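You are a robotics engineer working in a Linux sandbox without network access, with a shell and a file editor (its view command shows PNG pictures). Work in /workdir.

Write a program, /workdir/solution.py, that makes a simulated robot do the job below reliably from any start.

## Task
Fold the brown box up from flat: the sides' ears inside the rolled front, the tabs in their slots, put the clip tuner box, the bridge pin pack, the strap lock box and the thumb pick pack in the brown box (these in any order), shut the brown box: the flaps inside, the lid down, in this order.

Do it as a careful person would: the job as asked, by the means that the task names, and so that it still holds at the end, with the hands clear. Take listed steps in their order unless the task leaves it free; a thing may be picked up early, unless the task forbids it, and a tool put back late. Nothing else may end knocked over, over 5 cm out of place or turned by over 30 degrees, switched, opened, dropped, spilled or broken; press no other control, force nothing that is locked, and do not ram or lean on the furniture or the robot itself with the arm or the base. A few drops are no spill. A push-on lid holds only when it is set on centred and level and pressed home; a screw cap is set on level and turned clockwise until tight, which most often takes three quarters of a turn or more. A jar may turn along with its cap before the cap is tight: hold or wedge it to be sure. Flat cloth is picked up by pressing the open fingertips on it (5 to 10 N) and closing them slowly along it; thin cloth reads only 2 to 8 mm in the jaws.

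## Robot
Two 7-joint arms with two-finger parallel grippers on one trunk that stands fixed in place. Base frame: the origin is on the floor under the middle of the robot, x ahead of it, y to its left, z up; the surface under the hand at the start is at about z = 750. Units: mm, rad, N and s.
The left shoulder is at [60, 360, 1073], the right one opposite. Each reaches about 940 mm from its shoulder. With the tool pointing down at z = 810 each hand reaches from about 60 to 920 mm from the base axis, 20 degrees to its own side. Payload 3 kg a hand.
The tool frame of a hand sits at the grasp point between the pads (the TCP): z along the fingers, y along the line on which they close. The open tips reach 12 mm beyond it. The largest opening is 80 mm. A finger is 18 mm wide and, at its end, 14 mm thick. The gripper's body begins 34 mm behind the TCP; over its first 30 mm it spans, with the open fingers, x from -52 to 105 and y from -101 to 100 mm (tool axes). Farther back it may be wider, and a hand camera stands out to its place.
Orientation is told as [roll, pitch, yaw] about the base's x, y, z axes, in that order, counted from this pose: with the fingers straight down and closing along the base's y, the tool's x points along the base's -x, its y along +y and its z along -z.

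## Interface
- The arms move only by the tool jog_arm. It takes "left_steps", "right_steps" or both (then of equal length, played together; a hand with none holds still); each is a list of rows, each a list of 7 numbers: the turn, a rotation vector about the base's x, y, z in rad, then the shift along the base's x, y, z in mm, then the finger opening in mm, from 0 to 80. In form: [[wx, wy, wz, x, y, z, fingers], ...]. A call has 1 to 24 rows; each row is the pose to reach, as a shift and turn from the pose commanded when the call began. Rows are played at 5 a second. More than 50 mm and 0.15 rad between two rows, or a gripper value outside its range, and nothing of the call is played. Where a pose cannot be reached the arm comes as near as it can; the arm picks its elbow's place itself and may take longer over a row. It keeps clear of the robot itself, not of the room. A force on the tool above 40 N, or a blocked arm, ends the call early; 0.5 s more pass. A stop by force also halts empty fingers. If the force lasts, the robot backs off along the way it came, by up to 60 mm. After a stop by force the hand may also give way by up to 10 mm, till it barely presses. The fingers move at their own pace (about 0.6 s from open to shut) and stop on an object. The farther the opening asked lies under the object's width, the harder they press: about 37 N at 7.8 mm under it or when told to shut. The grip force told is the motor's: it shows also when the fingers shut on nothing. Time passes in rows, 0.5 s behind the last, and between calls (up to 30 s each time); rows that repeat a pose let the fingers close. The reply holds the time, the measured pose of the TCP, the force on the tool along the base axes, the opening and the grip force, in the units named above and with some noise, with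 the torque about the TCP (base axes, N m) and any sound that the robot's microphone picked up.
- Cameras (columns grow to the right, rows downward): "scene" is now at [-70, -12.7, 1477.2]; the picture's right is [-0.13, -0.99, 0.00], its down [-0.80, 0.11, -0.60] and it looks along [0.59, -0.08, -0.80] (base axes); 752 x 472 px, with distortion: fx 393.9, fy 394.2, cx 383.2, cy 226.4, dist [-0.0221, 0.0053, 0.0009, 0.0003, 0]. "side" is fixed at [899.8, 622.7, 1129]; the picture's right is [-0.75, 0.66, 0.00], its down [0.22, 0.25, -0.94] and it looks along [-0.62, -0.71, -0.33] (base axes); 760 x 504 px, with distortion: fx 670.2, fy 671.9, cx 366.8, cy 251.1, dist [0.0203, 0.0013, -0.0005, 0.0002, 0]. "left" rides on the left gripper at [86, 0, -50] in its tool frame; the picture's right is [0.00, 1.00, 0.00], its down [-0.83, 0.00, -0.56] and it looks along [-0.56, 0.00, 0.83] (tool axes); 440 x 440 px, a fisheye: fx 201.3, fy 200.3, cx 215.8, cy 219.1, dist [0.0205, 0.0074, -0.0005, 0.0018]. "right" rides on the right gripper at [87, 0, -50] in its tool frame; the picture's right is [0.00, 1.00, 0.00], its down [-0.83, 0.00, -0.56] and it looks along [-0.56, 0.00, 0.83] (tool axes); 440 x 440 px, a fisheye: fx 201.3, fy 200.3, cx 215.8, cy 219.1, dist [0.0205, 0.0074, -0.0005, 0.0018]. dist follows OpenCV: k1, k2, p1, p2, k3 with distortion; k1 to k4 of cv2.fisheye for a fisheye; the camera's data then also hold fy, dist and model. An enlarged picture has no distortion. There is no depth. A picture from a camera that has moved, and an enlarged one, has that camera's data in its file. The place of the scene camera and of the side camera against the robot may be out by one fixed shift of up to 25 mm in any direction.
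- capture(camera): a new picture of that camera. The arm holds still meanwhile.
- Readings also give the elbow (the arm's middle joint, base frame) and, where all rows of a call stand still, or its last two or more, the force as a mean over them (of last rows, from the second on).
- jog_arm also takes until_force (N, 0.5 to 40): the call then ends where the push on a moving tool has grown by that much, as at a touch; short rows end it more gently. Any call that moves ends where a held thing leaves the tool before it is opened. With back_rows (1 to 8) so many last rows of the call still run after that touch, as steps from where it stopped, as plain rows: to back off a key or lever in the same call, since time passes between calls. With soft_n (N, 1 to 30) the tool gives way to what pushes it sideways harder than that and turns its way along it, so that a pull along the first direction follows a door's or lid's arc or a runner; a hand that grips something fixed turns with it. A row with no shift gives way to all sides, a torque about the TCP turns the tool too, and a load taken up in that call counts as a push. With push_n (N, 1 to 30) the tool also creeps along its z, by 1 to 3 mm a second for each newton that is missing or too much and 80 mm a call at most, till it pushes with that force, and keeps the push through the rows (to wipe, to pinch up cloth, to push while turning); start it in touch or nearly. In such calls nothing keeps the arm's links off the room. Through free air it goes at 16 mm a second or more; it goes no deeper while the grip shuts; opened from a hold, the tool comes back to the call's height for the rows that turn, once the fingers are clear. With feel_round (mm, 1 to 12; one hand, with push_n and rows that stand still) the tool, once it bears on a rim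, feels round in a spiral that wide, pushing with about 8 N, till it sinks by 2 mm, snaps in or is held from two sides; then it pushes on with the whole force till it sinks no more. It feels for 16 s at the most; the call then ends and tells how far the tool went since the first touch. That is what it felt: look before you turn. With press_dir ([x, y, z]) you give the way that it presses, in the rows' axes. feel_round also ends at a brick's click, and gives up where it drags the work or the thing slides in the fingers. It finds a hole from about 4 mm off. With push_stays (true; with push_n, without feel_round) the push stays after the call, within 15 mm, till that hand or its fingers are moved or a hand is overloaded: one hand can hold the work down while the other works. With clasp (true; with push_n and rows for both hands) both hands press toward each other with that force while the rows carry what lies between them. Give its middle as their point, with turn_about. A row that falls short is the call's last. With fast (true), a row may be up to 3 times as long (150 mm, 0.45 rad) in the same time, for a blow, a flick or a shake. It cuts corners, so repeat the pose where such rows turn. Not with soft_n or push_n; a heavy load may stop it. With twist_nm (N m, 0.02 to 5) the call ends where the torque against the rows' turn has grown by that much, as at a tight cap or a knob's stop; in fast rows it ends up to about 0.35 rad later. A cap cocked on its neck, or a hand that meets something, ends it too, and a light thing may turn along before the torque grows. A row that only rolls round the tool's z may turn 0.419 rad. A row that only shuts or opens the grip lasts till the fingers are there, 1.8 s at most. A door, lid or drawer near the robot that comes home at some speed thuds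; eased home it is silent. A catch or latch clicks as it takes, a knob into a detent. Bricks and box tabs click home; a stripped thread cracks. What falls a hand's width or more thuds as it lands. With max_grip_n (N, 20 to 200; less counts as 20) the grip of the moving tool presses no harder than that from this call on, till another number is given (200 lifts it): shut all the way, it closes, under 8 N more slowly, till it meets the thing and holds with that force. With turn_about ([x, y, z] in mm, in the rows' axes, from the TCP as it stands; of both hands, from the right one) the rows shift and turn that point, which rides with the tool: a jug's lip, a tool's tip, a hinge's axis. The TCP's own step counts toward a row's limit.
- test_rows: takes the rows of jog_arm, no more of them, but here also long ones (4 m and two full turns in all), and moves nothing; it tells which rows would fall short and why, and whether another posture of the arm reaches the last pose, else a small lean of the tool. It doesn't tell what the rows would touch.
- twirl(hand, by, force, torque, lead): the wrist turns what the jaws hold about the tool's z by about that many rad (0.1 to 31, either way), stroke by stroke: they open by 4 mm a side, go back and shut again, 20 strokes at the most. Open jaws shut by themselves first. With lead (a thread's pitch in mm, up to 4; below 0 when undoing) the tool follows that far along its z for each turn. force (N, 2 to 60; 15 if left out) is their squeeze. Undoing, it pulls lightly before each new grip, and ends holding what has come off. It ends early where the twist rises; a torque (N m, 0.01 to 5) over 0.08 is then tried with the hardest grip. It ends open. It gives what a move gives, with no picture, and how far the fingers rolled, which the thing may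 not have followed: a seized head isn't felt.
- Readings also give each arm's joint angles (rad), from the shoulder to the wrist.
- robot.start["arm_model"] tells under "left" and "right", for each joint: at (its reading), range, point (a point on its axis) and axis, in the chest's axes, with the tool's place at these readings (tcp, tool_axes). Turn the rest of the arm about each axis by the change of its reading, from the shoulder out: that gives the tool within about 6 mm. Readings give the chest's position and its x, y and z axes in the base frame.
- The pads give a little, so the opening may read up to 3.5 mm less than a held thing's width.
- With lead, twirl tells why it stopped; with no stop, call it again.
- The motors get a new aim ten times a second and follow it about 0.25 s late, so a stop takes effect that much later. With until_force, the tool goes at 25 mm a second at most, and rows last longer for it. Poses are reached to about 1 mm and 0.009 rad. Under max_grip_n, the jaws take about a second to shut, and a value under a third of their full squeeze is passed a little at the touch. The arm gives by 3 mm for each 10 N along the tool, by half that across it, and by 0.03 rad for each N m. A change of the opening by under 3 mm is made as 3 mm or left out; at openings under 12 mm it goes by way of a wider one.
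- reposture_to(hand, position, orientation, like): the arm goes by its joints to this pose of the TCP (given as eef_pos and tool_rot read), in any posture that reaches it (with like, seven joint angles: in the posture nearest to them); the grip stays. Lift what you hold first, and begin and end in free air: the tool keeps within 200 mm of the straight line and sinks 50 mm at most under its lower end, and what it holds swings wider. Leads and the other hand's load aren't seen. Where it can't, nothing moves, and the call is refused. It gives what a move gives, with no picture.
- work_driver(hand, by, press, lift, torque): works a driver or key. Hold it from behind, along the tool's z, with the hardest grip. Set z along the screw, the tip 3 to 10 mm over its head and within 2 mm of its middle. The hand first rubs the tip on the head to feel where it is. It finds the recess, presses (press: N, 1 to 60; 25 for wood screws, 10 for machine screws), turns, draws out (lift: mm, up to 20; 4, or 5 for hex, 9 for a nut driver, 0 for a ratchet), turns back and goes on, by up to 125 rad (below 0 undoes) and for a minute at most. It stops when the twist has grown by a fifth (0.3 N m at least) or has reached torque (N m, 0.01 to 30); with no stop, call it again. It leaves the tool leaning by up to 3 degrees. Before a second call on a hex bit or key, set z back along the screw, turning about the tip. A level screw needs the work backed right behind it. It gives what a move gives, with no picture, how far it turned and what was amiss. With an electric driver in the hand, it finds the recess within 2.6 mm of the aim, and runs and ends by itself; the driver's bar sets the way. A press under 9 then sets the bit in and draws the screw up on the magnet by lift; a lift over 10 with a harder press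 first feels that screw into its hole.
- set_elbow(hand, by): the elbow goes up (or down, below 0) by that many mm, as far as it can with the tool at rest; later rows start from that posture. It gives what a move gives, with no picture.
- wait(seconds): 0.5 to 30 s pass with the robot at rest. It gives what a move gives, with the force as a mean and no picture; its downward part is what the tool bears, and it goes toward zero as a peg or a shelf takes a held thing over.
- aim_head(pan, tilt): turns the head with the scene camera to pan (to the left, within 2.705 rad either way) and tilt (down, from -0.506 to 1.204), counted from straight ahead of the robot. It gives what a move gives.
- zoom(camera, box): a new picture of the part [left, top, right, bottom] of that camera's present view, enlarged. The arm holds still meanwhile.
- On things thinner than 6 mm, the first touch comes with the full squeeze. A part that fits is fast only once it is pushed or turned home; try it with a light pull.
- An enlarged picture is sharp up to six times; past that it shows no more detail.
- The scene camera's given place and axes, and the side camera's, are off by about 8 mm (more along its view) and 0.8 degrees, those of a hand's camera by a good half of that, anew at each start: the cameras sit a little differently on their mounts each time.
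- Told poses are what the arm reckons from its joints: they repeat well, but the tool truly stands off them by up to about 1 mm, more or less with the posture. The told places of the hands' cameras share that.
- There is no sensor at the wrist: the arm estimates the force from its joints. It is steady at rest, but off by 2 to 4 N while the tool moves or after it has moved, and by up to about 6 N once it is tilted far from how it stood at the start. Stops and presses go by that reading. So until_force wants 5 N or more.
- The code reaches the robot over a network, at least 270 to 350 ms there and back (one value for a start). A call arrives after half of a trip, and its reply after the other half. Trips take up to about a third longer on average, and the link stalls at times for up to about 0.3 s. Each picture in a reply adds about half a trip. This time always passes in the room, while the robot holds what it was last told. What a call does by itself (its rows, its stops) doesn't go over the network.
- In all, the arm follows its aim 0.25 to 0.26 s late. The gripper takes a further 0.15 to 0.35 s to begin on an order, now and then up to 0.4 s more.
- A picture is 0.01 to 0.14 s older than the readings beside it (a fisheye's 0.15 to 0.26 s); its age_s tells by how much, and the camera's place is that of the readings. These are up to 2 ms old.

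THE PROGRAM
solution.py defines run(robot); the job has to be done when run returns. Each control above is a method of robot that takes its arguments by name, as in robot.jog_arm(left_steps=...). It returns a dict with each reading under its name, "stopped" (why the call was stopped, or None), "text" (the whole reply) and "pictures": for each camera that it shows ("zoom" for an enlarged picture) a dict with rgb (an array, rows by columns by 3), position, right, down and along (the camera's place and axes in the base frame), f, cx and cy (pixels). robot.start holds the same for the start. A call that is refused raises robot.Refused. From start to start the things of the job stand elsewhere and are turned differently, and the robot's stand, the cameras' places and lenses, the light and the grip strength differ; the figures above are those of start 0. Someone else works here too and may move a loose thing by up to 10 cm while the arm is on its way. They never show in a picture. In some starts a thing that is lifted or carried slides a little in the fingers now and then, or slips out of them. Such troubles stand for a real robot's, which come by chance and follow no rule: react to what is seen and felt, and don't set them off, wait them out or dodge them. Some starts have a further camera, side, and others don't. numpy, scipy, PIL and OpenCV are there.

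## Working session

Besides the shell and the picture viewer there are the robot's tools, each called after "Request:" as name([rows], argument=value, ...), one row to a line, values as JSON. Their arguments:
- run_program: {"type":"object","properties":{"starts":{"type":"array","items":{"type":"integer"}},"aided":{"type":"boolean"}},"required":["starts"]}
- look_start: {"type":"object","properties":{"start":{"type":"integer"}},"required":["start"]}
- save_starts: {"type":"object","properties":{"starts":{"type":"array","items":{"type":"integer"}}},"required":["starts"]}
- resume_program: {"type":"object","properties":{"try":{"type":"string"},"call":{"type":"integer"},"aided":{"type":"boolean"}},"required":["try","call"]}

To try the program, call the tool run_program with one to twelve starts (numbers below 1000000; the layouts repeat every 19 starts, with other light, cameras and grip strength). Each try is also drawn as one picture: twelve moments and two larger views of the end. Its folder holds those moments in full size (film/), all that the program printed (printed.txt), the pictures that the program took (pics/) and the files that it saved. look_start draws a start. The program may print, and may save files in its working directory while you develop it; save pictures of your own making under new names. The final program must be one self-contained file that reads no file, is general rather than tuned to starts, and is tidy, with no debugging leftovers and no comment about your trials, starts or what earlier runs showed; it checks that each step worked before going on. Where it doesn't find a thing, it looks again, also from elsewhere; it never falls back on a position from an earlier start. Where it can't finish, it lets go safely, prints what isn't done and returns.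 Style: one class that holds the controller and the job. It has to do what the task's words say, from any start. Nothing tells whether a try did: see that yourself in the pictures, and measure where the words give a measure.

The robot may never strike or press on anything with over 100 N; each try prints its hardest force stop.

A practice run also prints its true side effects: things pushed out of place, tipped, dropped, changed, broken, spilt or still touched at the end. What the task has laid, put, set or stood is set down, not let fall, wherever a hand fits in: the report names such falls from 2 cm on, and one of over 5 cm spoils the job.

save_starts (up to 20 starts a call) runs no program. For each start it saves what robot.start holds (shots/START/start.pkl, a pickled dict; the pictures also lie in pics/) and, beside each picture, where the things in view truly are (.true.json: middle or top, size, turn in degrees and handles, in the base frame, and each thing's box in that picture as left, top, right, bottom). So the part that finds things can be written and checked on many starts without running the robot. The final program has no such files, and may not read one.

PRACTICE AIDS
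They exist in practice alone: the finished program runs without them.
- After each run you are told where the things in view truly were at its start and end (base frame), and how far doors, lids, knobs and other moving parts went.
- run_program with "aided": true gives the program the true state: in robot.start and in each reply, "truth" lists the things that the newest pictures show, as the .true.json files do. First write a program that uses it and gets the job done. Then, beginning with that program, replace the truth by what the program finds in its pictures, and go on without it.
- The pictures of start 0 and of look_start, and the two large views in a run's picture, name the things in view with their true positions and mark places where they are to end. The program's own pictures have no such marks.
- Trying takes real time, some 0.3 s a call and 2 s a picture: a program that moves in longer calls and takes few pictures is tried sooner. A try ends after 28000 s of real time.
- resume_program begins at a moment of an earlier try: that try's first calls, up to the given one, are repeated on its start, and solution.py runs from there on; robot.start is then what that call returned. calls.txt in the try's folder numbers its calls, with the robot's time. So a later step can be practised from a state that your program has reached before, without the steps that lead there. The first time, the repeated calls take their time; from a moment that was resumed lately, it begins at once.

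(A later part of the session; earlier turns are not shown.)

```bash
cd /workdir/fin && sed -n 1,420p job.py
```

```text
# ---------------------------------------------------------------- the robot and its job

class BoxPacker:
    """Moves both arms, keeps track of the box and the goods, and does the job step by step."""

    def __init__(self, robot):
        self.robot, self.reading = robot, robot.start
        self.aims = {hand: (*self.measured(hand), self.width(hand)) for hand in HANDS}
        self.errors = {hand: np.zeros(6) for hand in HANDS}
        self.box = self.edge = self.work = None
        self.card, self.goods, self.views = {}, {}, []
        self.posture, self.clicks = dict(POSTURE), 0

    # ------------------------------------------------------------ moving

    def measured(self, hand):
        turn = Rotation.from_euler('xyz', self.reading[hand + '_tool_rot']).as_matrix()
        return vec(*self.reading[hand + '_eef_pos']), turn @ DOWN

    def width(self, hand):
        return self.reading[hand + '_width']

    def height(self, hand):
        """Of the fingertips over the bench, with the fingers pointing down."""
        return self.reading[hand + '_eef_pos'][2] - BENCH_Z - 12

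    def sync(self, hands):
        for hand in hands:
            self.aims[hand] = *self.measured(hand), self.aims[hand][2]

    def play(self, rows, **options):
        """Plays a list of poses of the base frame for each hand, up to a touch if one is asked for."""
        count = max(map(len, rows.values()))
        while count:
            steps = {}
            for hand, poses in rows.items():
                poses = rows[hand] = poses + poses[-1:] * (count - len(poses))
                place, axes, _ = self.aims[hand]
                steps[hand + '_steps'] = [vec(*rotvec(a @ axes.T), *(p - place), w).tolist() for p, a, w in poses[:24]]
            self.reading = self.robot.jog_arm(**steps, **options)
            self.clicks += (self.reading.get('heard') or '').count('click')
            stop, short = self.reading['stopped'] or '', 'out of reach' in self.reading['text']
            played = min(count, int(stop.split('row ')[1].split()[0]) if 'row ' in stop else 24)
            self.aims.update({hand: poses[played - 1] for hand, poses in rows.items()})
            if stop or short:
                miss = max(np.linalg.norm(self.aims[hand][0] - self.measured(hand)[0]) for hand in rows)
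                self.sync(rows)
                if 'until_force' in options and not short and 'left the tool' not in stop:
                    return
                if stop and 'left the tool' not in stop or short and miss > 12:
                    raise RuntimeError(stop or 'out of reach')
            rows = {hand: poses[played:] or poses[-1:] for hand, poses in rows.items()}
            count -= played

    def rows(self, hand, poses, step, turn):
        """Even rows from a hand's aim through poses of the base frame."""
        rows = [self.aims[hand]]
        for place, axes, opening in poses:
            start, first, _ = rows[-1]
            twist = rotvec(axes @ first.T)
            count = int(np.ceil(max(np.linalg.norm(place - start) / step, np.linalg.norm(twist) / turn, 1e-9)))
            rows += [(start + (place - start) * k, rot(twist * k) @ first, opening)
                     for k in np.arange(1, count + 1) / count]
        return rows[1:]

    def move(self, paths, step=40, frame=None, **options):
        """Moves the hands through poses of the box frame, by at most step mm a row."""
        self.play({hand: self.rows(hand, [in_base(frame or self.box, pose) for pose in poses], step, .14)
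                   for hand, poses in paths.items()}, **options)

    def travel(self, paths, frame=None):
        """Moves the hands quickly through free air, turning each wrist the way that it can go."""
        rows = {hand: [] for hand in paths}
        for hand, poses in paths.items():
            start, (yaw, lean) = self.aims[hand][0], yaw_and_lean(hand, self.aims[hand][1])
            for pose in poses:
                place, axes, opening = in_base(frame or self.box, pose)
                last_yaw, last_lean = yaw_and_lean(hand, axes)
                turn = np.radians(abs(last_yaw - yaw)) + np.linalg.norm(last_lean - lean)
                count = int(np.ceil(max(np.linalg.norm(place - start) / 80, turn / .38, 1e-9)))
                rows[hand] += [(start + (place - start) * k,
                                rot(lean + (last_lean - lean) * k) @ tool(yaw + (last_yaw - yaw) * k), opening)
                               for k in np.arange(1, count + 1) / count]
                if len(poses) > 1:
                    rows[hand].append(rows[hand][-1])
                start, yaw, lean = place, last_yaw, last_lean
        self.play(rows, fast=True)
        self.sync(paths)

    def aim(self, hand):
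        return in_frame(self.box, self.aims[hand])

    def abreast(self):
        """The far and the near hand when both work side by side, so that the arms do not cross."""
        return HANDS if self.edge['yaw'] > -25 else HANDS[::-1]

    def enter(self, poses):
        """Takes both hands from home to poses over the box, the left one last."""
        self.travel({hand: [waypoint(hand, self.box, poses[hand])] + [poses[hand]] * (hand == RIGHT) for hand in HANDS})
        self.travel({LEFT: [poses[LEFT]]})

    def go_home(self):
        """Takes both hands up and to their ends of the box, the left one first, and resets the elbows."""
        frame = {**self.box, 'yaw': self.edge['yaw']}
        poses = {hand: in_frame(frame, self.aims[hand]) for hand in HANDS}
        above = {hand: shifted(pose, z=max(0, 100 - pose[0][2])) for hand, pose in poses.items()}
        above[LEFT] = roomy(LEFT, frame, above[LEFT])
        away = [hand for hand in HANDS if np.linalg.norm(poses[hand][0] - home(hand, frame)[0]) > 25]
        with suppress(RuntimeError):
            if away:
                ways = {hand: [waypoint(hand, frame, above[hand])] for hand in away}
                self.travel({hand: [above[hand]] + ways[hand] * (hand == LEFT) for hand in away}, frame)
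                self.travel({hand: ways[hand] * (hand == RIGHT) + [home(hand, frame)] for hand in away}, frame)
        for hand in HANDS:
            place, axes, _ = in_base(frame, home(hand, frame))
            drift = np.abs(vec(*self.reading[hand + '_joint angles']) - self.posture[hand])
            if self.height(hand) < 60:
                raise RuntimeError(f'the {hand} hand does not come free')
            if drift[1] > .15 or drift[2] > .7 or np.linalg.norm(self.aims[hand][0] - place) > 30:
                self.reading = self.robot.reposture_to(
                    hand=hand, position=place.tolist(), like=self.posture[hand],
                    orientation=Rotation.from_matrix(axes @ DOWN).as_euler('xyz').tolist())
                self.sync([hand])

    def let_go(self):
        """Sets down what is held, opens the fingers and draws both hands back along them."""
        self.sync(HANDS)
        for hand in [hand for hand in HANDS if self.reading[hand + '_grasp_force'] > 5 and self.width(hand) > 1.5]:
            with suppress(RuntimeError):
                if self.width(hand) > 20:
                    self.move({hand: [shifted(self.aim(hand), z=min(0, 6 - self.height(hand)))]}, 5, until_force=6)
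            with suppress(RuntimeError):
                self.move({hand: [opened(self.aim(hand), min(80, max(24, self.width(hand) + 12)))] * 3})
        for hand in HANDS[::-1]:
            with suppress(RuntimeError):
                free = shifted(self.aim(hand), -20 * (self.height(hand) < -2))
                self.move({hand: [free, shifted(free, *(-45 * free[1][:, 2]))]}, 15)

    # ------------------------------------------------------------ looking

    def view(self, hand):
        picture = self.robot.capture(camera=hand)['pictures'][hand]
        return corrected(make_view(hand, picture, self.card.get(hand)), self.errors[hand])

    def survey(self):
        """Finds the blank, the bench's edge and the goods, and calibrates the hand cameras."""
        for head in (None, (0, .9), (.45, .85), (-.45, .85)):
            if head:
                self.robot.aim_head(pan=head[0], tilt=head[1])
            scene = make_view('scene', self.robot.capture(camera='scene')['pictures']['scene'])
            box = search_box([scene], {'x': 500, 'y': -50, 'yaw': 0}, 350, 66)
            frame = frame_at(box, 0, 70, -np.clip(box['yaw'], -30, 30))
            self.travel({hand: [roomy(hand, frame, (vec(20, y, 290), tool(), 80))]
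                         for hand, y in ((LEFT, 210), (RIGHT, -210))}, frame)
            views = [self.view(hand) for hand in HANDS]
            self.box, _, agreement = fit_box(views, search_box(views, box, 120, 30), ['x', 'y', 'yaw'], HANDS)
            rise, self.edge = find_edge(views, self.box)
            if agreement < .6 or rise < 30:
                continue
            self.go_home()
            views += [self.view(hand) for hand in HANDS]
            self.box, errors, agreement = fit_box(views, self.box, ['x', 'y', 'yaw'], HANDS, (20, 12, 8, 5, 3, 3))
            if agreement > .75:
                break
        else:
            raise RuntimeError('the flat box was not found')
        self.errors, self.card = errors, {view['camera']: view['colour'] for view in views}
        self.views = [corrected(view, errors[view['camera']]) for view in views]
        self.edge = find_edge(self.views[:2], self.box)[1]
        self.work = work_place(self.box, self.edge)
        for name in GOODS:
            self.spot(name, self.views)

    def look(self, expected):
        """Measures the box's place and the angles of the panels that a step should have folded."""
        self.views = [self.view(hand) for hand in HANDS]
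        if self.clicks:
            self.box.update(ROLLED)
            expected = {name: angle for name, angle in expected.items() if name not in ROLLED}
        for reach in (0, 130, 300):
            box = {**self.box, **expected}
            if reach:
                box = search_box(self.views, box, reach, 30)
            box = fit_box(self.views, box, ['x', 'y', 'yaw'], reaches=(20, 12, 8, 5))[0]
            box = likeliest(self.views, box, [{name: k * angle for name, angle in expected.items()} for k in arc(1, 0, .1)])
            for name, angle in expected.items():
                angles = sorted(arc(angle, min(0, self.box.get(name, 0)), 6), key=lambda a: abs(a - box[name]))
                box = likeliest(self.views, box, [{name: a} for a in angles])
            box, _, agreement = fit_box(self.views, box, ['x', 'y', 'yaw', *expected], reaches=(8, 5, 3, 3))
            if agreement > .6:
                self.box = box
                return
        raise RuntimeError('the box was not found')

    def spot(self, name, views, around=None, reach=300):
        """Notes where one of the goods lies, if a view shows it near a point or below its camera."""
        found = [find_good(view, name, view['position'] if around is None else around, reach) for view in views]
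        score, good = max(found, key=lambda pair: pair[0])
        if score > .6:
            self.goods[name] = good
        return score > .6

    def find(self, name):
        """Looks for one of the goods from one place after another."""
        self.go_home()
        if self.spot(name, [self.view(hand) for hand in HANDS]):
            return
        for hand, y in ((RIGHT, -40), (LEFT, 240), (RIGHT, -330), (LEFT, 520)):
            self.travel({hand: [roomy(hand, self.box, (vec(70, y, 230), tool(), 80))]})
            found = self.spot(name, [self.view(hand)])
            self.go_home()
            if found:
                return
        raise RuntimeError(f'the {name} was not found')

    # ------------------------------------------------------------ doing and checking

    def achieve(self, what, done, step, expected=None, attempts=3):
        """Repeats a step until the cameras show that it is done."""
        for _ in range(attempts):
            if done():
                return
            try:
                step()
                self.go_home()
                self.look(expected or {})
            except (RuntimeError, self.robot.Refused) as trouble:
                print(f'Trouble while trying to {what}: {trouble}')
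                self.let_go()
                self.go_home()
                self.look(expected or {})
        if not done():
            raise RuntimeError(f'could not {what}')

    def crease(self, step, expected, share=.6):
        """Repeats a step until its panels stay folded by a share of the expected angles."""
        def cleared_step():
            if not self.clicks:
                self.clear_way()
            step()

        self.achieve('fold the ' + ' and '.join(expected),
                     lambda: all(self.box.get(name, 0) > share * angle for name, angle in expected.items()),
                     cleared_step, expected)

    def run(self):
        jobs = [('folding the box up', self.fold_up), ('packing the goods', self.pack), ('shutting the box', self.shut)]
        try:
            while jobs:
                jobs[0][1]()
                jobs.pop(0)
        except (RuntimeError, self.robot.Refused) as trouble:
            print(f'Not done: {", ".join(name for name, _ in jobs)} ({trouble}).')
            if self.box:
                with suppress(RuntimeError, self.robot.Refused):
                    self.let_go()
                    self.go_home()

    def fold_up(self):
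        """Creases each panel far enough to stay, rolls the front over the ears and latches it."""
        self.survey()
        self.achieve("bring the blank to the bench's edge", self.overhangs, self.push_to_edge, attempts=6)
        self.crease(self.hook_near_side, {'near side': 44})
        self.achieve('push the blank back', lambda: place_in(self.box, self.work)[0] < 10, self.push_back)
        self.crease(partial(self.tilt, 1, SIDE_X, 30, 80, 14, 50, 60), {'far side': 16}, .45)
        self.crease(partial(self.fold, 1, 'side', 55, 0, 95), {'far side': 50})
        self.crease(partial(self.tilt, 1, WING_X, 240, 60, 5, 60, 72), {'far wing': 18}, .45)
        self.crease(partial(self.tilt, -1, WING_X, 225, 60, 5, 58, 62), {'near wing': 18}, .45)
        self.crease(partial(self.fold_pair, 'wing', 240, 20), {'near wing': 88, 'far wing': 88}, .8)
        self.crease(partial(self.fold_pair, 'side', 15, 40), {'near side': 82, 'far side': 82}, .8)
        self.crease(partial(self.fold_ears, -1), {'near front ear': 84, 'far front ear': 84}, .4)
        self.crease(self.tilt_over_front, {'front': 18}, .45)
        self.achieve('roll the front in', lambda: self.clicks, self.roll_front, ROLLED, 4)
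        self.crease(partial(self.fold_ears, 1), {'near back ear': 85, 'far back ear': 85}, .4)
        self.crease(self.fold_flap, {'flap': 62})

    def pack(self):
        for _ in range(8):
            for name in GOODS:
                if name not in self.goods:
                    self.find(name)
            loose = [name for name in GOODS if not self.packed(name)]
            if not loose:
                return
            name = min(loose, key=lambda name: self.awkwardness(name, self.grip_for(name)))
            self.achieve(f'pack the {name}', partial(self.packed, name), partial(self.put_in, name), attempts=5)
        raise RuntimeError('the goods do not stay in the box')

    def shut(self):
        self.posture[RIGHT] = ELBOW_OUT
        self.go_home()
        self.achieve('raise the lid', lambda: self.lid_angle() > 12, self.raise_lid, {'back': 24, 'lid': 6})
        self.achieve('swing the lid over', lambda: self.lid_angle() > 150, self.close_lid, SHUT, 4)
        self.achieve('press the lid down', self.lid_is_down, self.press_lid)

    # ------------------------------------------------------------ placing the blank

    def overhangs(self):
        (x, _, yaw), (least, most) = place_in(self.edge, self.box), hooking_range(self.edge)
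        return least < x < most and abs(yaw) < 2.5 and not self.shift(9)

    def shift(self, slack=0):
        """How far the blank is to be pushed lengthwise now: not by a trifle, off the bench or deeper into it."""
        shift = place_in(slide_plan(self.box, self.edge)[0][-1], self.work)[1]
        before, after = (place_in(self.edge, frame_at(self.box, 0, y))[0] for y in (0, shift))
        trifle = -np.interp(self.work['x'], (380, 440), (12, 33)) - slack < shift < 33 + slack
        return shift * (not trifle and 60 < after < before + abs(shift) / 7)

    def contacts(self):
        """The contacts for the slide to the edge that have free room, lie within easy reach and far apart."""
        def cost(hand, contact):
            reaches = [reach_to(hand, frame, *contact) for frame in frames]
            spots = [frame_at(frame, *beside_blank(hand, contact, 8, 0)[0][:2]) for frame in frames]
            free = min([self.free(grid(spot, np.arange(-20, 21, 2), np.arange(-16, 17, 2)))
                        for spot in spots if place_in(self.edge, spot)[0] > 30], default=1)
            return (3 * max(0, 340 - min(reaches)) + max(0, max(reaches) - 740) - abs(contact[1]) / 10
                    + 1000 * max(0, .97 - free))

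        frames, choices = slide_plan(self.box, self.edge)
        return min(choices, key=lambda choice: sum(cost(*item) for item in choice.items()))

    def way(self):
        """Points of the bench that the blank or the fingers have yet to pass over."""
        frames, fingers = [self.box], []
        if self.box.get('near side', 0) < 25:
            shift = self.shift()
            frames = [frame_at(self.box, 0, y) for y in arc(0, shift, 30)]
            frames += slide_plan(frames[-1], self.edge)[0]
            if shift:
                fingers = [fingertips(self.box, behind_blank(shift, 8, 0))]
            else:
                fingers = [fingertips(frame, beside_blank(*item, 8, 0)) for item in self.contacts().items() for frame in frames]
        back = 0 if 'far side' in self.box else place_in(frames[-1], self.work)[0]
        return np.vstack([swept(frames + with_room(frames[-1]) + with_room(frame_at(frames[-1], back, 0))), *fingers])

    def skim(self, fingers):
        """Lowers fingertips beside the blank to feel the bench; gives heights just clear of it."""
        self.travel({hand: [finger(50)] for hand, finger in fingers.items()})
        self.move({hand: [finger(z) for z in (15, 5, 2, .5, -1, -2, -2)] for hand, finger in fingers.items()}, 25)
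        if any(self.height(hand) > 2.2 for hand in fingers):
            raise RuntimeError('a finger came down on something')
        return {hand: self.height(hand) + 1 if self.height(hand) > -1.3 else 1.4 for hand in fingers}

    def push_to_edge(self):
        self.clear_way()
        if self.shift():
            self.push_along(self.shift())
        else:
            self.push_sideways()

    def push_sideways(self):
        """Slides and turns the blank with two fingertips far apart on its outline."""
        def finger(hand, gap, z):
            return beside_blank(hand, contacts[hand], gap, z)

        frames, contacts = slide_plan(self.box, self.edge)[0], self.contacts()
        z = self.skim({hand: partial(finger, hand, 8) for hand in HANDS})
        self.move({hand: [finger(hand, 8, z[hand] + 1), finger(hand, 8, z[hand])] for hand in HANDS})
        paths = {hand: [in_base(frame, finger(hand, 0, z[hand])) for frame in frames] for hand in HANDS}
        count = 1 + int(max(np.linalg.norm(path[1][0] - path[2][0]) for path in paths.values()) / 10)
        self.play({hand: self.rows(hand, path[:1], 6, 1) + [
            (a[0] + (b[0] - a[0]) * k, b[1], 0) for a, b in zip(path, path[1:]) for k in np.arange(1, count + 1) / count]
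            for hand, path in paths.items()})
        self.box.update(frames[-1])
        self.move({hand: [finger(hand, 6, z[hand] + 3), finger(hand, 6, 40)] for hand in HANDS}, 30)

    def push_along(self, shift):
        """Slides the blank lengthwise with two fingertips on its end."""
        hand, fingers = RIGHT if shift > 0 else LEFT, partial(behind_blank, shift)
        z = self.skim({hand: partial(fingers, 8)})[hand]
        self.move({hand: [fingers(8, z + 1), fingers(8, z), fingers(-abs(shift), z), fingers(6 - abs(shift), z + 3)]}, 10)
        self.box.update(frame_at(self.box, 0, shift))

    def push_back(self):
        """Pushes the blank away from the edge by its raised near side."""
        self.clear_way()
        side = partial(against, (-SIDE_X, 70, HALF), NEAR, self.box['near side'], SIDE_D, 5, 80, 14)
        shift = place_in(self.box, self.work)[0]
        self.travel({RIGHT: [waypoint(RIGHT, self.box, side(-12)), shifted(side(-12), z=50)]})
        self.move({RIGHT: [side(-12)]}, 25)
        self.move({RIGHT: [side(0), shifted(side(0), shift), shifted(side(0), shift - 26)]}, 12)
        self.box.update(frame_at(self.box, shift, 0))

    # ------------------------------------------------------------ folding

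    def hook_near_side(self):
        """Folds the overhanging near side up from below while the left hand pins the floor."""
        def hook(angle, bite=3.5):
            return against((-SIDE_X, y, HALF), NEAR, angle, SIDE_D, 25, 0, bite=bite, floor=-50)

        y = np.clip(-40 - self.box['y'], -40, 60)
        pin = partial(tips, 10, min(y + 30, 50), FAR, 16, 80)
        self.enter({LEFT: pin(45), RIGHT: shifted(hook(0, -5), z=60)})
        self.move({LEFT: pressing(pin), RIGHT: [shifted(hook(0, -5), z=25), hook(0, -5)]}, 25)
        self.move({RIGHT: [hook(0, -2), hook(0, 1)] + [hook(angle) for angle in (4, *arc(13, 88), 88)]}, 28)
        self.move({RIGHT: [hook(angle, 0) for angle in (75, 60, 45)] + [hook(38, -14)]})

    def tilt(self, g, hinge_x, pin_y, opening, lean, top, y):
        """Starts a crease: pins a far (g = 1) or near panel and tilts the blank up by its other side."""
        def hook(angle, bite=2, give=10):
            c, s = cos_sin(angle)
            hinge = g * (hinge_x - (SIDE_X + hinge_x) * c), y, HALF + (SIDE_X + hinge_x) * s
            return against(hinge, out, side + angle + give, SIDE_D, 25 + .35 * angle, 0, 40, bite, 5, g < 0)

        out, side = (NEAR, self.box['near side']) if g > 0 else (FAR, self.box['far side'])
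        pin = partial(tips, g * (hinge_x + 13), pin_y, 180 - out, lean, opening)
        other, hand = self.abreast() if g > 0 else HANDS
        self.enter({other: pin(70), hand: shifted(hook(0, -28, 0), z=60)})
        self.move({other: pressing(pin), hand: [shifted(hook(0, -26, 0), z=10), hook(0, -10, 0)]}, 25)
        self.move({hand: [hook(0, 0, 6), hook(0, 3, 22), hook(3, 3, 18)]
                   + [hook(angle) for angle in (*arc(8, top, 8), top)]}, 30)
        self.move({hand: [hook(angle, 0, 3) for angle in arc(top - 10, 15, 10)] + [hook(10, -15, 0), hook(0, -26, 0)]}, 45)
        self.move({other: [pin(17)]}, 6)

    def fold(self, g, kind, y, opening, top, from_home=True):
        """Folds the far (g = 1) or near side or wing to an angle while the other hand pins the blank."""
        def hook(angle, bite=3.5):
            lean = np.interp(angle, (20, 70, 125), (7, 14, 20) if g > 0 else (18, 18, 21))
```

```bash
cd /workdir/fin && sed -n 420,748p job.py
```

```text
            lean = np.interp(angle, (20, 70, 125), (7, 14, 20) if g > 0 else (18, 18, 21))
            return against((g * hinge_x, y + stagger, HALF), out, angle, depth, lean, opening,
                           np.interp(angle, (100, 150), (12, 7)), bite)

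        hand, other = self.abreast()[::g]
        out, name = (FAR, 'far ' + kind) if g > 0 else (NEAR, 'near ' + kind)
        hinge_x, depth, spread, clear = (SIDE_X, SIDE_D, 80, 70) if kind == 'side' else (WING_X, WING_D, 60, 62)
        stagger, hold = (23 if hand == LEFT else -23, 6) if top > 120 else (0, 1)
        pin_x = -12 if g > 0 else 22 if kind == 'side' else 26
        pin = partial(tips, pin_x, y - stagger, 180 - out, 17 + g, spread)
        first, rest = self.box[name], .52 * top - 4
        hover = {hand: shifted(hook(first, -11), z=clear - 7), other: pin(clear)}
        if from_home:
            self.enter(hover)
        else:
            self.travel({key: [pose] for key, pose in hover.items()})
        self.move({other: pressing(pin), hand: [shifted(hook(first, -11), z=10), hook(first, -9)]}, 25)
        self.move({hand: [hook(first, -3), hook(first, 1)] + [hook(angle) for angle in arc(first + 6, top)]
                   + [hook(top)] * hold}, 28)
        self.move({hand: [hook(angle, 0) for angle in arc(top - 14, rest, 17)] + [hook(rest - 4, -12)]})
        free = hook(rest - 4, -14)
        self.move({hand: [shifted(free, z=max(10, clear + 14 - free[0][2]))], other: [pin(clear)]})
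        if kind == 'side' and top > 120:
            self.box.update({ear: -28 for ear, panel in PANELS.items() if panel[0] == name})

    def fold_pair(self, kind, y, opening):
        """Overfolds both sides or both wings, so that they spring back to upright."""
        todo = [g for g, name in ((-1, 'near '), (1, 'far ')) if self.box[name + kind] < 74]
        for g in todo:
            self.fold(g, kind, y, opening, 158, g == todo[0])

    def fold_ears(self, f):
        """Overfolds the front (f = -1) or back ears inward while the other hand holds the box."""
        def finger(g, angle, up=0, gap=0):
            c, s = cos_sin(angle)
            x, y = (vec(g * SIDE_X, f * EAR_Y) + 42 * vec(-g * s, f * c)
                    + (HALF + gap + 15.3 * abs(c) + 8.5 * abs(s)) * vec(g * c, f * s))
            return tips(x, y, out, lean, 0, z + up)

        hand, out, lean, z, top = (RIGHT, FRONT, 14, 18, 160) if f < 0 else (LEFT, BACK, 22, 23, 178)
        pin = partial(tips, 0, 120, FAR, 0, 80)
        if f < 0:
            self.travel({RIGHT: [finger(1, -45, 70, 8)], LEFT: [pin(120), pin(62)]})
            self.move({LEFT: pressing(pin), RIGHT: [finger(1, -45, 20, 8), finger(1, -45, 0, 8)]}, 25)
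        else:
            self.grip(RIGHT, FRONT_GRIP, 34, {LEFT: [finger(1, -45, 45, 8)]})
        for g in (1, -1):
            self.move({hand: [finger(g, -45, 45, 8)] * (g < 0) + [finger(g, -45, 0, 8)]
                       + [finger(g, angle) for angle in [*arc(-45, top, 20)] + [top] * 5 + [*arc(top - 25, 90, 25)]]
                       + [finger(g, 80, 10, 3), finger(g, 80, 45, 3)]}, 32)
        if f > 0:
            self.release(RIGHT, 30)

    def grip(self, hand, pose, opening, others):
        """Takes hold of a wall from above, while the other hand travels."""
        self.travel({hand: [opened(shifted(pose, z=50), opening)], **others})
        self.move({hand: [opened(pose, opening)]}, 25)
        self.move({hand: [pose] * 2})
        if not 1.2 < self.width(hand) < 14:
            raise RuntimeError('the wall is not between the fingers')

    def release(self, hand, opening):
        free = opened(self.aim(hand), opening)
        self.move({hand: [free, free, shifted(free, z=50)]})

    def tilt_over_front(self):
        """Starts the front's crease: pins the front and tilts the blank up by a wing."""
        def lifted(angle):
            return hinged(hinged(wing, BACK_Y, min(1, angle / 20)), FRONT_Y, angle)

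        wing, pin = (vec(WING_X, 270, 27), facing(BACK, 24), 0), partial(tips, 0, -122, FRONT, 20, 40)
        self.grip(LEFT, wing, 30, {RIGHT: [pin(60)]})
        self.move({RIGHT: pressing(pin)}, 25)
        self.move({LEFT: [lifted(angle) for angle in [3, *arc(8, 49, 6)] + [49] * 12 + [*arc(43, 17, 6)]]}, 48)
        self.move({RIGHT: [pin(z) for z in (3, 30, 70)], LEFT: [lifted(angle) for angle in (17, 17, 12, 7, 2, 0)]})
        self.release(LEFT, 30)

    def roll_front(self):
        """Folds the front up over the ears, rolls it inward and presses its tabs into their slots."""
        def outer(angle, bite=4):
            return against((0, FRONT_Y, HALF), FRONT, angle, 105.3, np.interp(angle, (50, 90), (25, 20)), 0, bite=bite)

        def upper(angle, bite=3):
            return against((0, -88.5, 51.3), FRONT, angle, 52, np.interp(angle, (110, 170), (20, 10)), 0,
                           np.interp(angle, (140, 190), (13, 8)), bite)

        def astride(y, z, lean):
            return at((0, y, z), tool(0, lean, FRONT), (0, -22, 12), 44)

        side, first = (vec(69.5, 45, 37), facing(BACK, 20), 0), self.box['front']
        if self.box.get('top', 0) < 25:
            self.grip(LEFT, side, 44, {RIGHT: [shifted(outer(first, -14), z=30)]})
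            self.move({RIGHT: [outer(first, bite) for bite in (-14, -3, 1)] + [outer(angle) for angle in arc(first + 5, 92, 9)]
                       + [upper(angle) for angle in [*arc(110, 200)] + [200] * 6]}, 28)
            self.move({RIGHT: [upper(angle, 0) for angle in (170, 140, 115)] + [outer(85, 0), outer(70, 0), outer(60, -10),
                                                                                 shifted(outer(60, -10), y=-25, z=20)]})
            self.travel({RIGHT: [astride(-195, 95, 20)]})
        else:
            self.grip(LEFT, side, 44, {RIGHT: [astride(-195, 95, 20)]})
        self.move({RIGHT: [astride(*pose) for pose in ((-195, 50, 25), (-150, 55, 25), (-115, 48, 25), (-102, 41, 25),
                                                       (-94, 35, 23), (-93.5, 31, 14), (-93.5, 28, 7))]}, 22)
        free = opened(side, 30)
        self.move({LEFT: [free, free, shifted(free, z=45), shifted(free, y=90, z=80)]})
        self.latch()

    def latch(self):
        """Squeezes the rolled front flat and presses on it until the tabs click."""
        def fingers(z, opening):
            return vec(0, -71.5, z + 12), tool(), opening

        self.move({RIGHT: [fingers(29, 44), fingers(29, 27), fingers(29, 27), fingers(12, 27)]}, 8)
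        self.box.update(frame_at(self.box, 0, 16.8))
        for cycle in range(3):
            for _ in range(5):
                self.move({RIGHT: [fingers(12, 0)] * 3})
                if self.width(RIGHT) < 10.5:
                    break
                self.move({RIGHT: [fingers(12, min(80, self.width(RIGHT) + 6))] * 2})
            self.move({RIGHT: [fingers(z, 0) for z in (6, 6, 9)] + [fingers(z, 15) for z in (9, 9, 3, 0, 0, 12)]}, 3)
            if cycle and self.clicks > 1:
                break
        self.release(RIGHT, 24)

    def fold_flap(self):
        """Squares the box up and pitches it until the left hand can take the flat flap, then overfolds the flap."""
        def pitched(pose, angle):
            return shifted(hinged(pose, -93, angle, 0), z=.6 * angle)

        ready, shares = pitched(flap_grip(50, 42), 30), np.arange(1, 9) / 8
        self.grip(RIGHT, FRONT_GRIP, 34, {})
        self.box.update(frame_at(self.work, np.clip(440 - self.work['x'], 0, 40), place_in(self.work, self.box)[1] - 35))
        self.travel({LEFT: [(vec(0, 330, 330), tool(0, 30, BACK), 50), ready]})
        self.move({RIGHT: [pitched(FRONT_GRIP, angle) for angle in arc(7, 30, 7)]}, 15)
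        self.move({LEFT: [pitched(flap_grip(50), 30)]}, 25)
        self.move({LEFT: [pitched(flap_grip(), 30)] * 2})
        self.move({RIGHT: [pitched(FRONT_GRIP, 30 - 30 * k) for k in shares],
                   LEFT: [pitched(on_flap(flap_grip(), 70 * k, 8 * k), 30 - 30 * k) for k in shares]}, 48)
        free = opened(FRONT_GRIP, 30)
        self.move({RIGHT: [free, free, shifted(free, z=70), shifted(free, y=-80, z=100)]})
        self.move({LEFT: [on_flap(flap_grip(), angle, 8) for angle in [*arc(70, 120, 7)] + [120] * 10 + [*arc(120, 62, 7)]]
                   + [on_flap(flap_grip(20, back), 62, 8) for back in (0, 0, 60)]})

    # ------------------------------------------------------------ the goods

    def packed(self, name):
        if name not in self.goods:
            return False
        x, y, _ = to_frame(self.box, good_corners(name, self.goods[name])).T
        return abs(x).max() < 63 and -78 < y.min() and y.max() < 85

    def hand_for(self, good):
        return RIGHT if place_in(self.box, good)[1] < 80 else LEFT

    def obstacles(self, name):
        """Points of the raised panels and of the goods other than one."""
        borders = box_borders(self.box)[0]
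        return np.vstack([borders[borders[:, 2] > BENCH_Z + 8],
                          *[good_outline(other, good) for other, good in self.goods.items() if other != name]])

    def awkwardness(self, name, grip):
        """0 for a grip that suits the packing, 1 for one that only serves to shift the thing, more without finger room."""
        return (2 * meets(self.obstacles(name), grip, 24, grip['across'] + 50)
                + bool(grip['lean'] or grip['across'] != GOODS[name][2]))

    def grip_for(self, name, lean=0):
        """The best grip on one of the goods, leaning at least as asked."""
        good = self.goods[name]
        hand = self.hand_for(good)
        lean = max(lean, needed_lean(hand, good), key=abs)
        yaw = outward_yaw(hand, good) if lean else 45 if hand == RIGHT else -45
        return min(grips_on(name, good, yaw, lean), key=partial(self.awkwardness, name))

    def pick(self, name, grip):
        """Looks at one of the goods from close by and takes it up; gives the hand and the grip as it was taken."""
        hand = self.hand_for(self.goods.pop(name))
        aside = in_base(self.box, roomy(RIGHT, self.box, shifted(home(RIGHT, self.box), y=-90)))
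        self.travel({RIGHT: [in_frame(grip, aside)], hand: [over_good(grip, 61, 80)]}, grip)
        if not self.spot(name, [self.view(hand)], (grip['x'], grip['y']), 130):
            raise RuntimeError(f'the {name} does not lie where it was seen')
        seen = grips_on(name, self.goods[name], grip['yaw'], grip['lean'])[0]
        if np.hypot(*place_in(grip, seen)[:2]) > 25 or seen['across'] != grip['across']:
            raise RuntimeError(f'the {name} has moved')
        self.move({hand: [over_good(seen, 26, seen['across'] + 14)] * 2}, frame=seen)
        if not self.lower(hand, seen, 0, seen['across'] + 14, 4):
            raise RuntimeError('a finger came down on something')
        del self.goods[name]
        self.move({hand: [over_good(seen, 0, 0)] * 3}, frame=seen)
        if abs(self.width(hand) - seen['across'] + 1) > 5:
            raise RuntimeError(f'the {name} is not between the fingers')
        self.move({hand: [over_good(seen, 61, 0)]}, frame=seen)
        return hand, seen

    def lower(self, hand, grip, z, opening, slack):
        """Goes down over a grip frame until a touch; tells whether the hand came within slack of height z."""
        for _ in range(2):
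            self.move({hand: [over_good(grip, z, opening)]}, 5, grip, until_force=8)
            above = self.height(hand) + 12 - over_good(grip, z, 0)[0][2]
            if above < min(slack, 9):
                break
        return above < slack

    def carry(self, name, grip, target, floor=0):
        """Sets one of the goods down at a frame, or back where it was if something is in the way."""
        hand, origin = self.pick(name, grip)
        for grip, z in (({**origin, **target}, floor), (origin, 0)):
            self.travel({hand: [over_good(grip, 61, 0)]}, grip)
            down = self.width(hand) > 20 and self.lower(hand, grip, z - 3, 0, 25 if z else 12)
            if self.width(hand) < 20:
                raise RuntimeError(f'the {name} slipped out')
            if down:
                break
            self.move({hand: [over_good(grip, 61, 0)]}, frame=grip)
        else:
            raise RuntimeError(f'the {name} cannot be set down')
        self.release(hand, grip['across'] + 6)
        self.goods[name] = frame_at(grip, 0, 0, 90 * (grip['across'] > grip['along']))
        return hand

    def put_in(self, name):
        """Sets one of the goods into its place in the box, by way of a better spot if it lies awkwardly."""
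        if name not in self.goods:
            self.find(name)
        grip = self.grip_for(name)
        if self.awkwardness(name, grip) % 2:
            self.set_aside(name, np.vstack([box_borders({**self.box, **frame})[0] for frame in with_room(self.box)]), 54)
            return
        hand = self.carry(name, grip, frame_at(self.box, *GOODS[name][3]), 2 * HALF)
        self.travel({hand: [(vec(60, 0, 150), tool(), 80)]})
        view = self.view(hand)
        for inside in [other for other in GOODS if self.packed(other)]:
            del self.goods[inside]
            self.spot(inside, [view], (self.box['x'], self.box['y']), 80)

    def blocking(self):
        """The goods that lie where the blank or the fingers have to go, those with finger room first."""
        for name in GOODS:
            self.spot(name, self.views)
        way = self.way()
        return sorted((name for name, good in self.goods.items() if meets(way, good, *vec(*GOODS[name][0][:2]) + 10)),
                      key=lambda name: self.awkwardness(name, self.grip_for(name)))

    def clear_way(self):
        self.achieve('clear the way', lambda: not self.blocking(), lambda: self.set_aside(self.blocking()[0], self.way(), 16),
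                     attempts=8)

    def set_aside(self, name, way, margin):
        """Carries one of the goods to a bare patch off a way, near by and within easy reach if it can."""
        good, obstacles = self.goods[name], self.obstacles(name)
        hand = self.hand_for(good)
        grips = {lean: self.grip_for(name, lean) for lean in range(-20, 29, 4)}
        spots = [frame_at(self.edge, x, y) for x in range(40, 400, 10) for y in range(-600, 750, 10)]
        spots = [spot for spot in spots if self.hand_for(spot) == hand and 240 < reach_to(hand, spot) < 835]
        for spot in sorted(spots, key=lambda spot: np.hypot(*place_in(good, spot)[:2]) + 15 * max(
                0, 330 - reach_to(hand, spot), reach_to(hand, spot) - 745) + 200 * (place_in(self.edge, spot)[0] > 275)):
            grip = grips[needed_lean(hand, spot)]
            along, across = grip['along'], grip['across']
            for spot['yaw'] in [outward_yaw(hand, spot)] if grip['lean'] else spot['yaw'] + vec(0, 90 if hand == RIGHT else -90):
                if meets(obstacles, spot, along + margin, across + 54) or meets(way, spot, along + 22, across + 22):
                    continue
                patch = grid(spot, arc(-along / 2 - 4, along / 2 + 4, 4), arc(-across / 2 - 28, across / 2 + 28, 4))
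                needed = (np.abs(to_frame(spot, patch)[..., 1]) < across / 2 + 5) | (to_frame(self.edge, patch)[..., 0] > 290)
                hidden = np.all(np.abs(to_frame(grip, patch)[..., :2]) < (along / 2 + 12, across / 2 + 12), -1)
                if np.all(hidden | ~needed) or self.free(patch[needed & ~hidden], 'cloth') > .96:
                    self.carry(name, grip, spot)
                    return
        raise RuntimeError('there is no free room on the bench')

    def free(self, points, *also):
        """The share of points of the bench at which the better view shows nothing but wood, board or the like."""
        return max(sum(sample(view[ground], project(view, points)) for ground in ('wood', 'card', *also)).clip(0, 1).mean()
                   for view in self.views)

    # ------------------------------------------------------------ the lid

    def lid_angle(self):
        return self.box.get('back', 0) + self.box.get('lid', 0)

    def raise_lid(self):
        """Swings the lid up by its flap, far enough for it to stay off the bench."""
        def held(lid, opening=0, back=0):
            return on_flap(flap_grip(opening, back + 4), 72 - .42 * lid, lid)

        self.grip(RIGHT, SIDE_GRIP, 30, {LEFT: [held(0, 30, 50)]})
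        self.move({LEFT: [held(0, 30)]}, 20)
        self.move({LEFT: [held(0)] * 2})
        self.move({LEFT: [held(lid) for lid in [*arc(6, 96, 9)] + [96] * 6 + [*arc(87, 33, 9)]]
                   + [held(33, 24, back) for back in (0, 0, 60)]})
        self.release(RIGHT, 30)

    def close_lid(self):
        """Swings the lid over with the left hand and presses it down while the right tucks the flap in."""
        def behind(angle, bite=2):
            return against(on_lid(angle, 0), BACK, angle, FLAP_Y - LID_Y, 25, 0, np.interp(angle, (60, 110), (18, 35)), bite)

        def in_front(y, z, lean):
            return at((0, y, z), facing(FRONT, lean), (-8.8, 0, 12), 0)

        first, free = min(self.lid_angle() - 4, 110), opened(SIDE_GRIP, 30)
        self.grip(RIGHT, SIDE_GRIP, 30, {LEFT: [shifted(behind(first, -25), z=70)]})
        self.move({LEFT: [behind(first, -25)] + [behind(angle) for angle in arc(first, 120, 9)]})
        self.travel({LEFT: [opened(on_top(118, 30, 125), 0)]})
        self.move({LEFT: [on_top(118, 30, 125)] * 2})
        self.move({LEFT: [on_top(120, 33, 100), on_top(124, 33, 78), on_top(130, 33)]}, 20)
        self.move({RIGHT: [free, free, shifted(free, y=-22, z=38), shifted(free, y=-60, z=48),
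                           in_front(-170, 72, 17)]}, 35)
        self.move({LEFT: [on_top(139, 32), on_top(148, 30), on_top(161, 25)]}, 10)
        self.move({RIGHT: [in_front(-120, 60, 20), in_front(-90, 58, 20), in_front(-77, 57, 20)]}, 12)
        self.move({LEFT: [on_top(166, 24), on_top(171, 24)]}, 5)
        self.move({RIGHT: [in_front(-100, 62, 20), in_front(-140, 110, 20)]}, 25)
        self.push_lid_home()

    def push_lid_home(self):
        self.move({LEFT: [on_top(175, 14), on_top(180, 6), on_top(181.5, 4), on_top(181.5, 4)]}, 4)
        self.move({LEFT: [shifted(on_top(180, 4), z=z) for z in (5, 80)]}, 25)

    def press_lid(self):
        self.travel({LEFT: [shifted(on_top(170, 14), z=70)]})
        self.push_lid_home()

    def lid_is_down(self):
        """Looks across the box, where a lid that gapes stands out against the bench."""
        self.travel({LEFT: [(vec(-110, 40, 170), tool(), 80)]})
        self.look(SHUT)
        self.go_home()
        return self.lid_angle() > 175


def run(robot):
    BoxPacker(robot).run()
```

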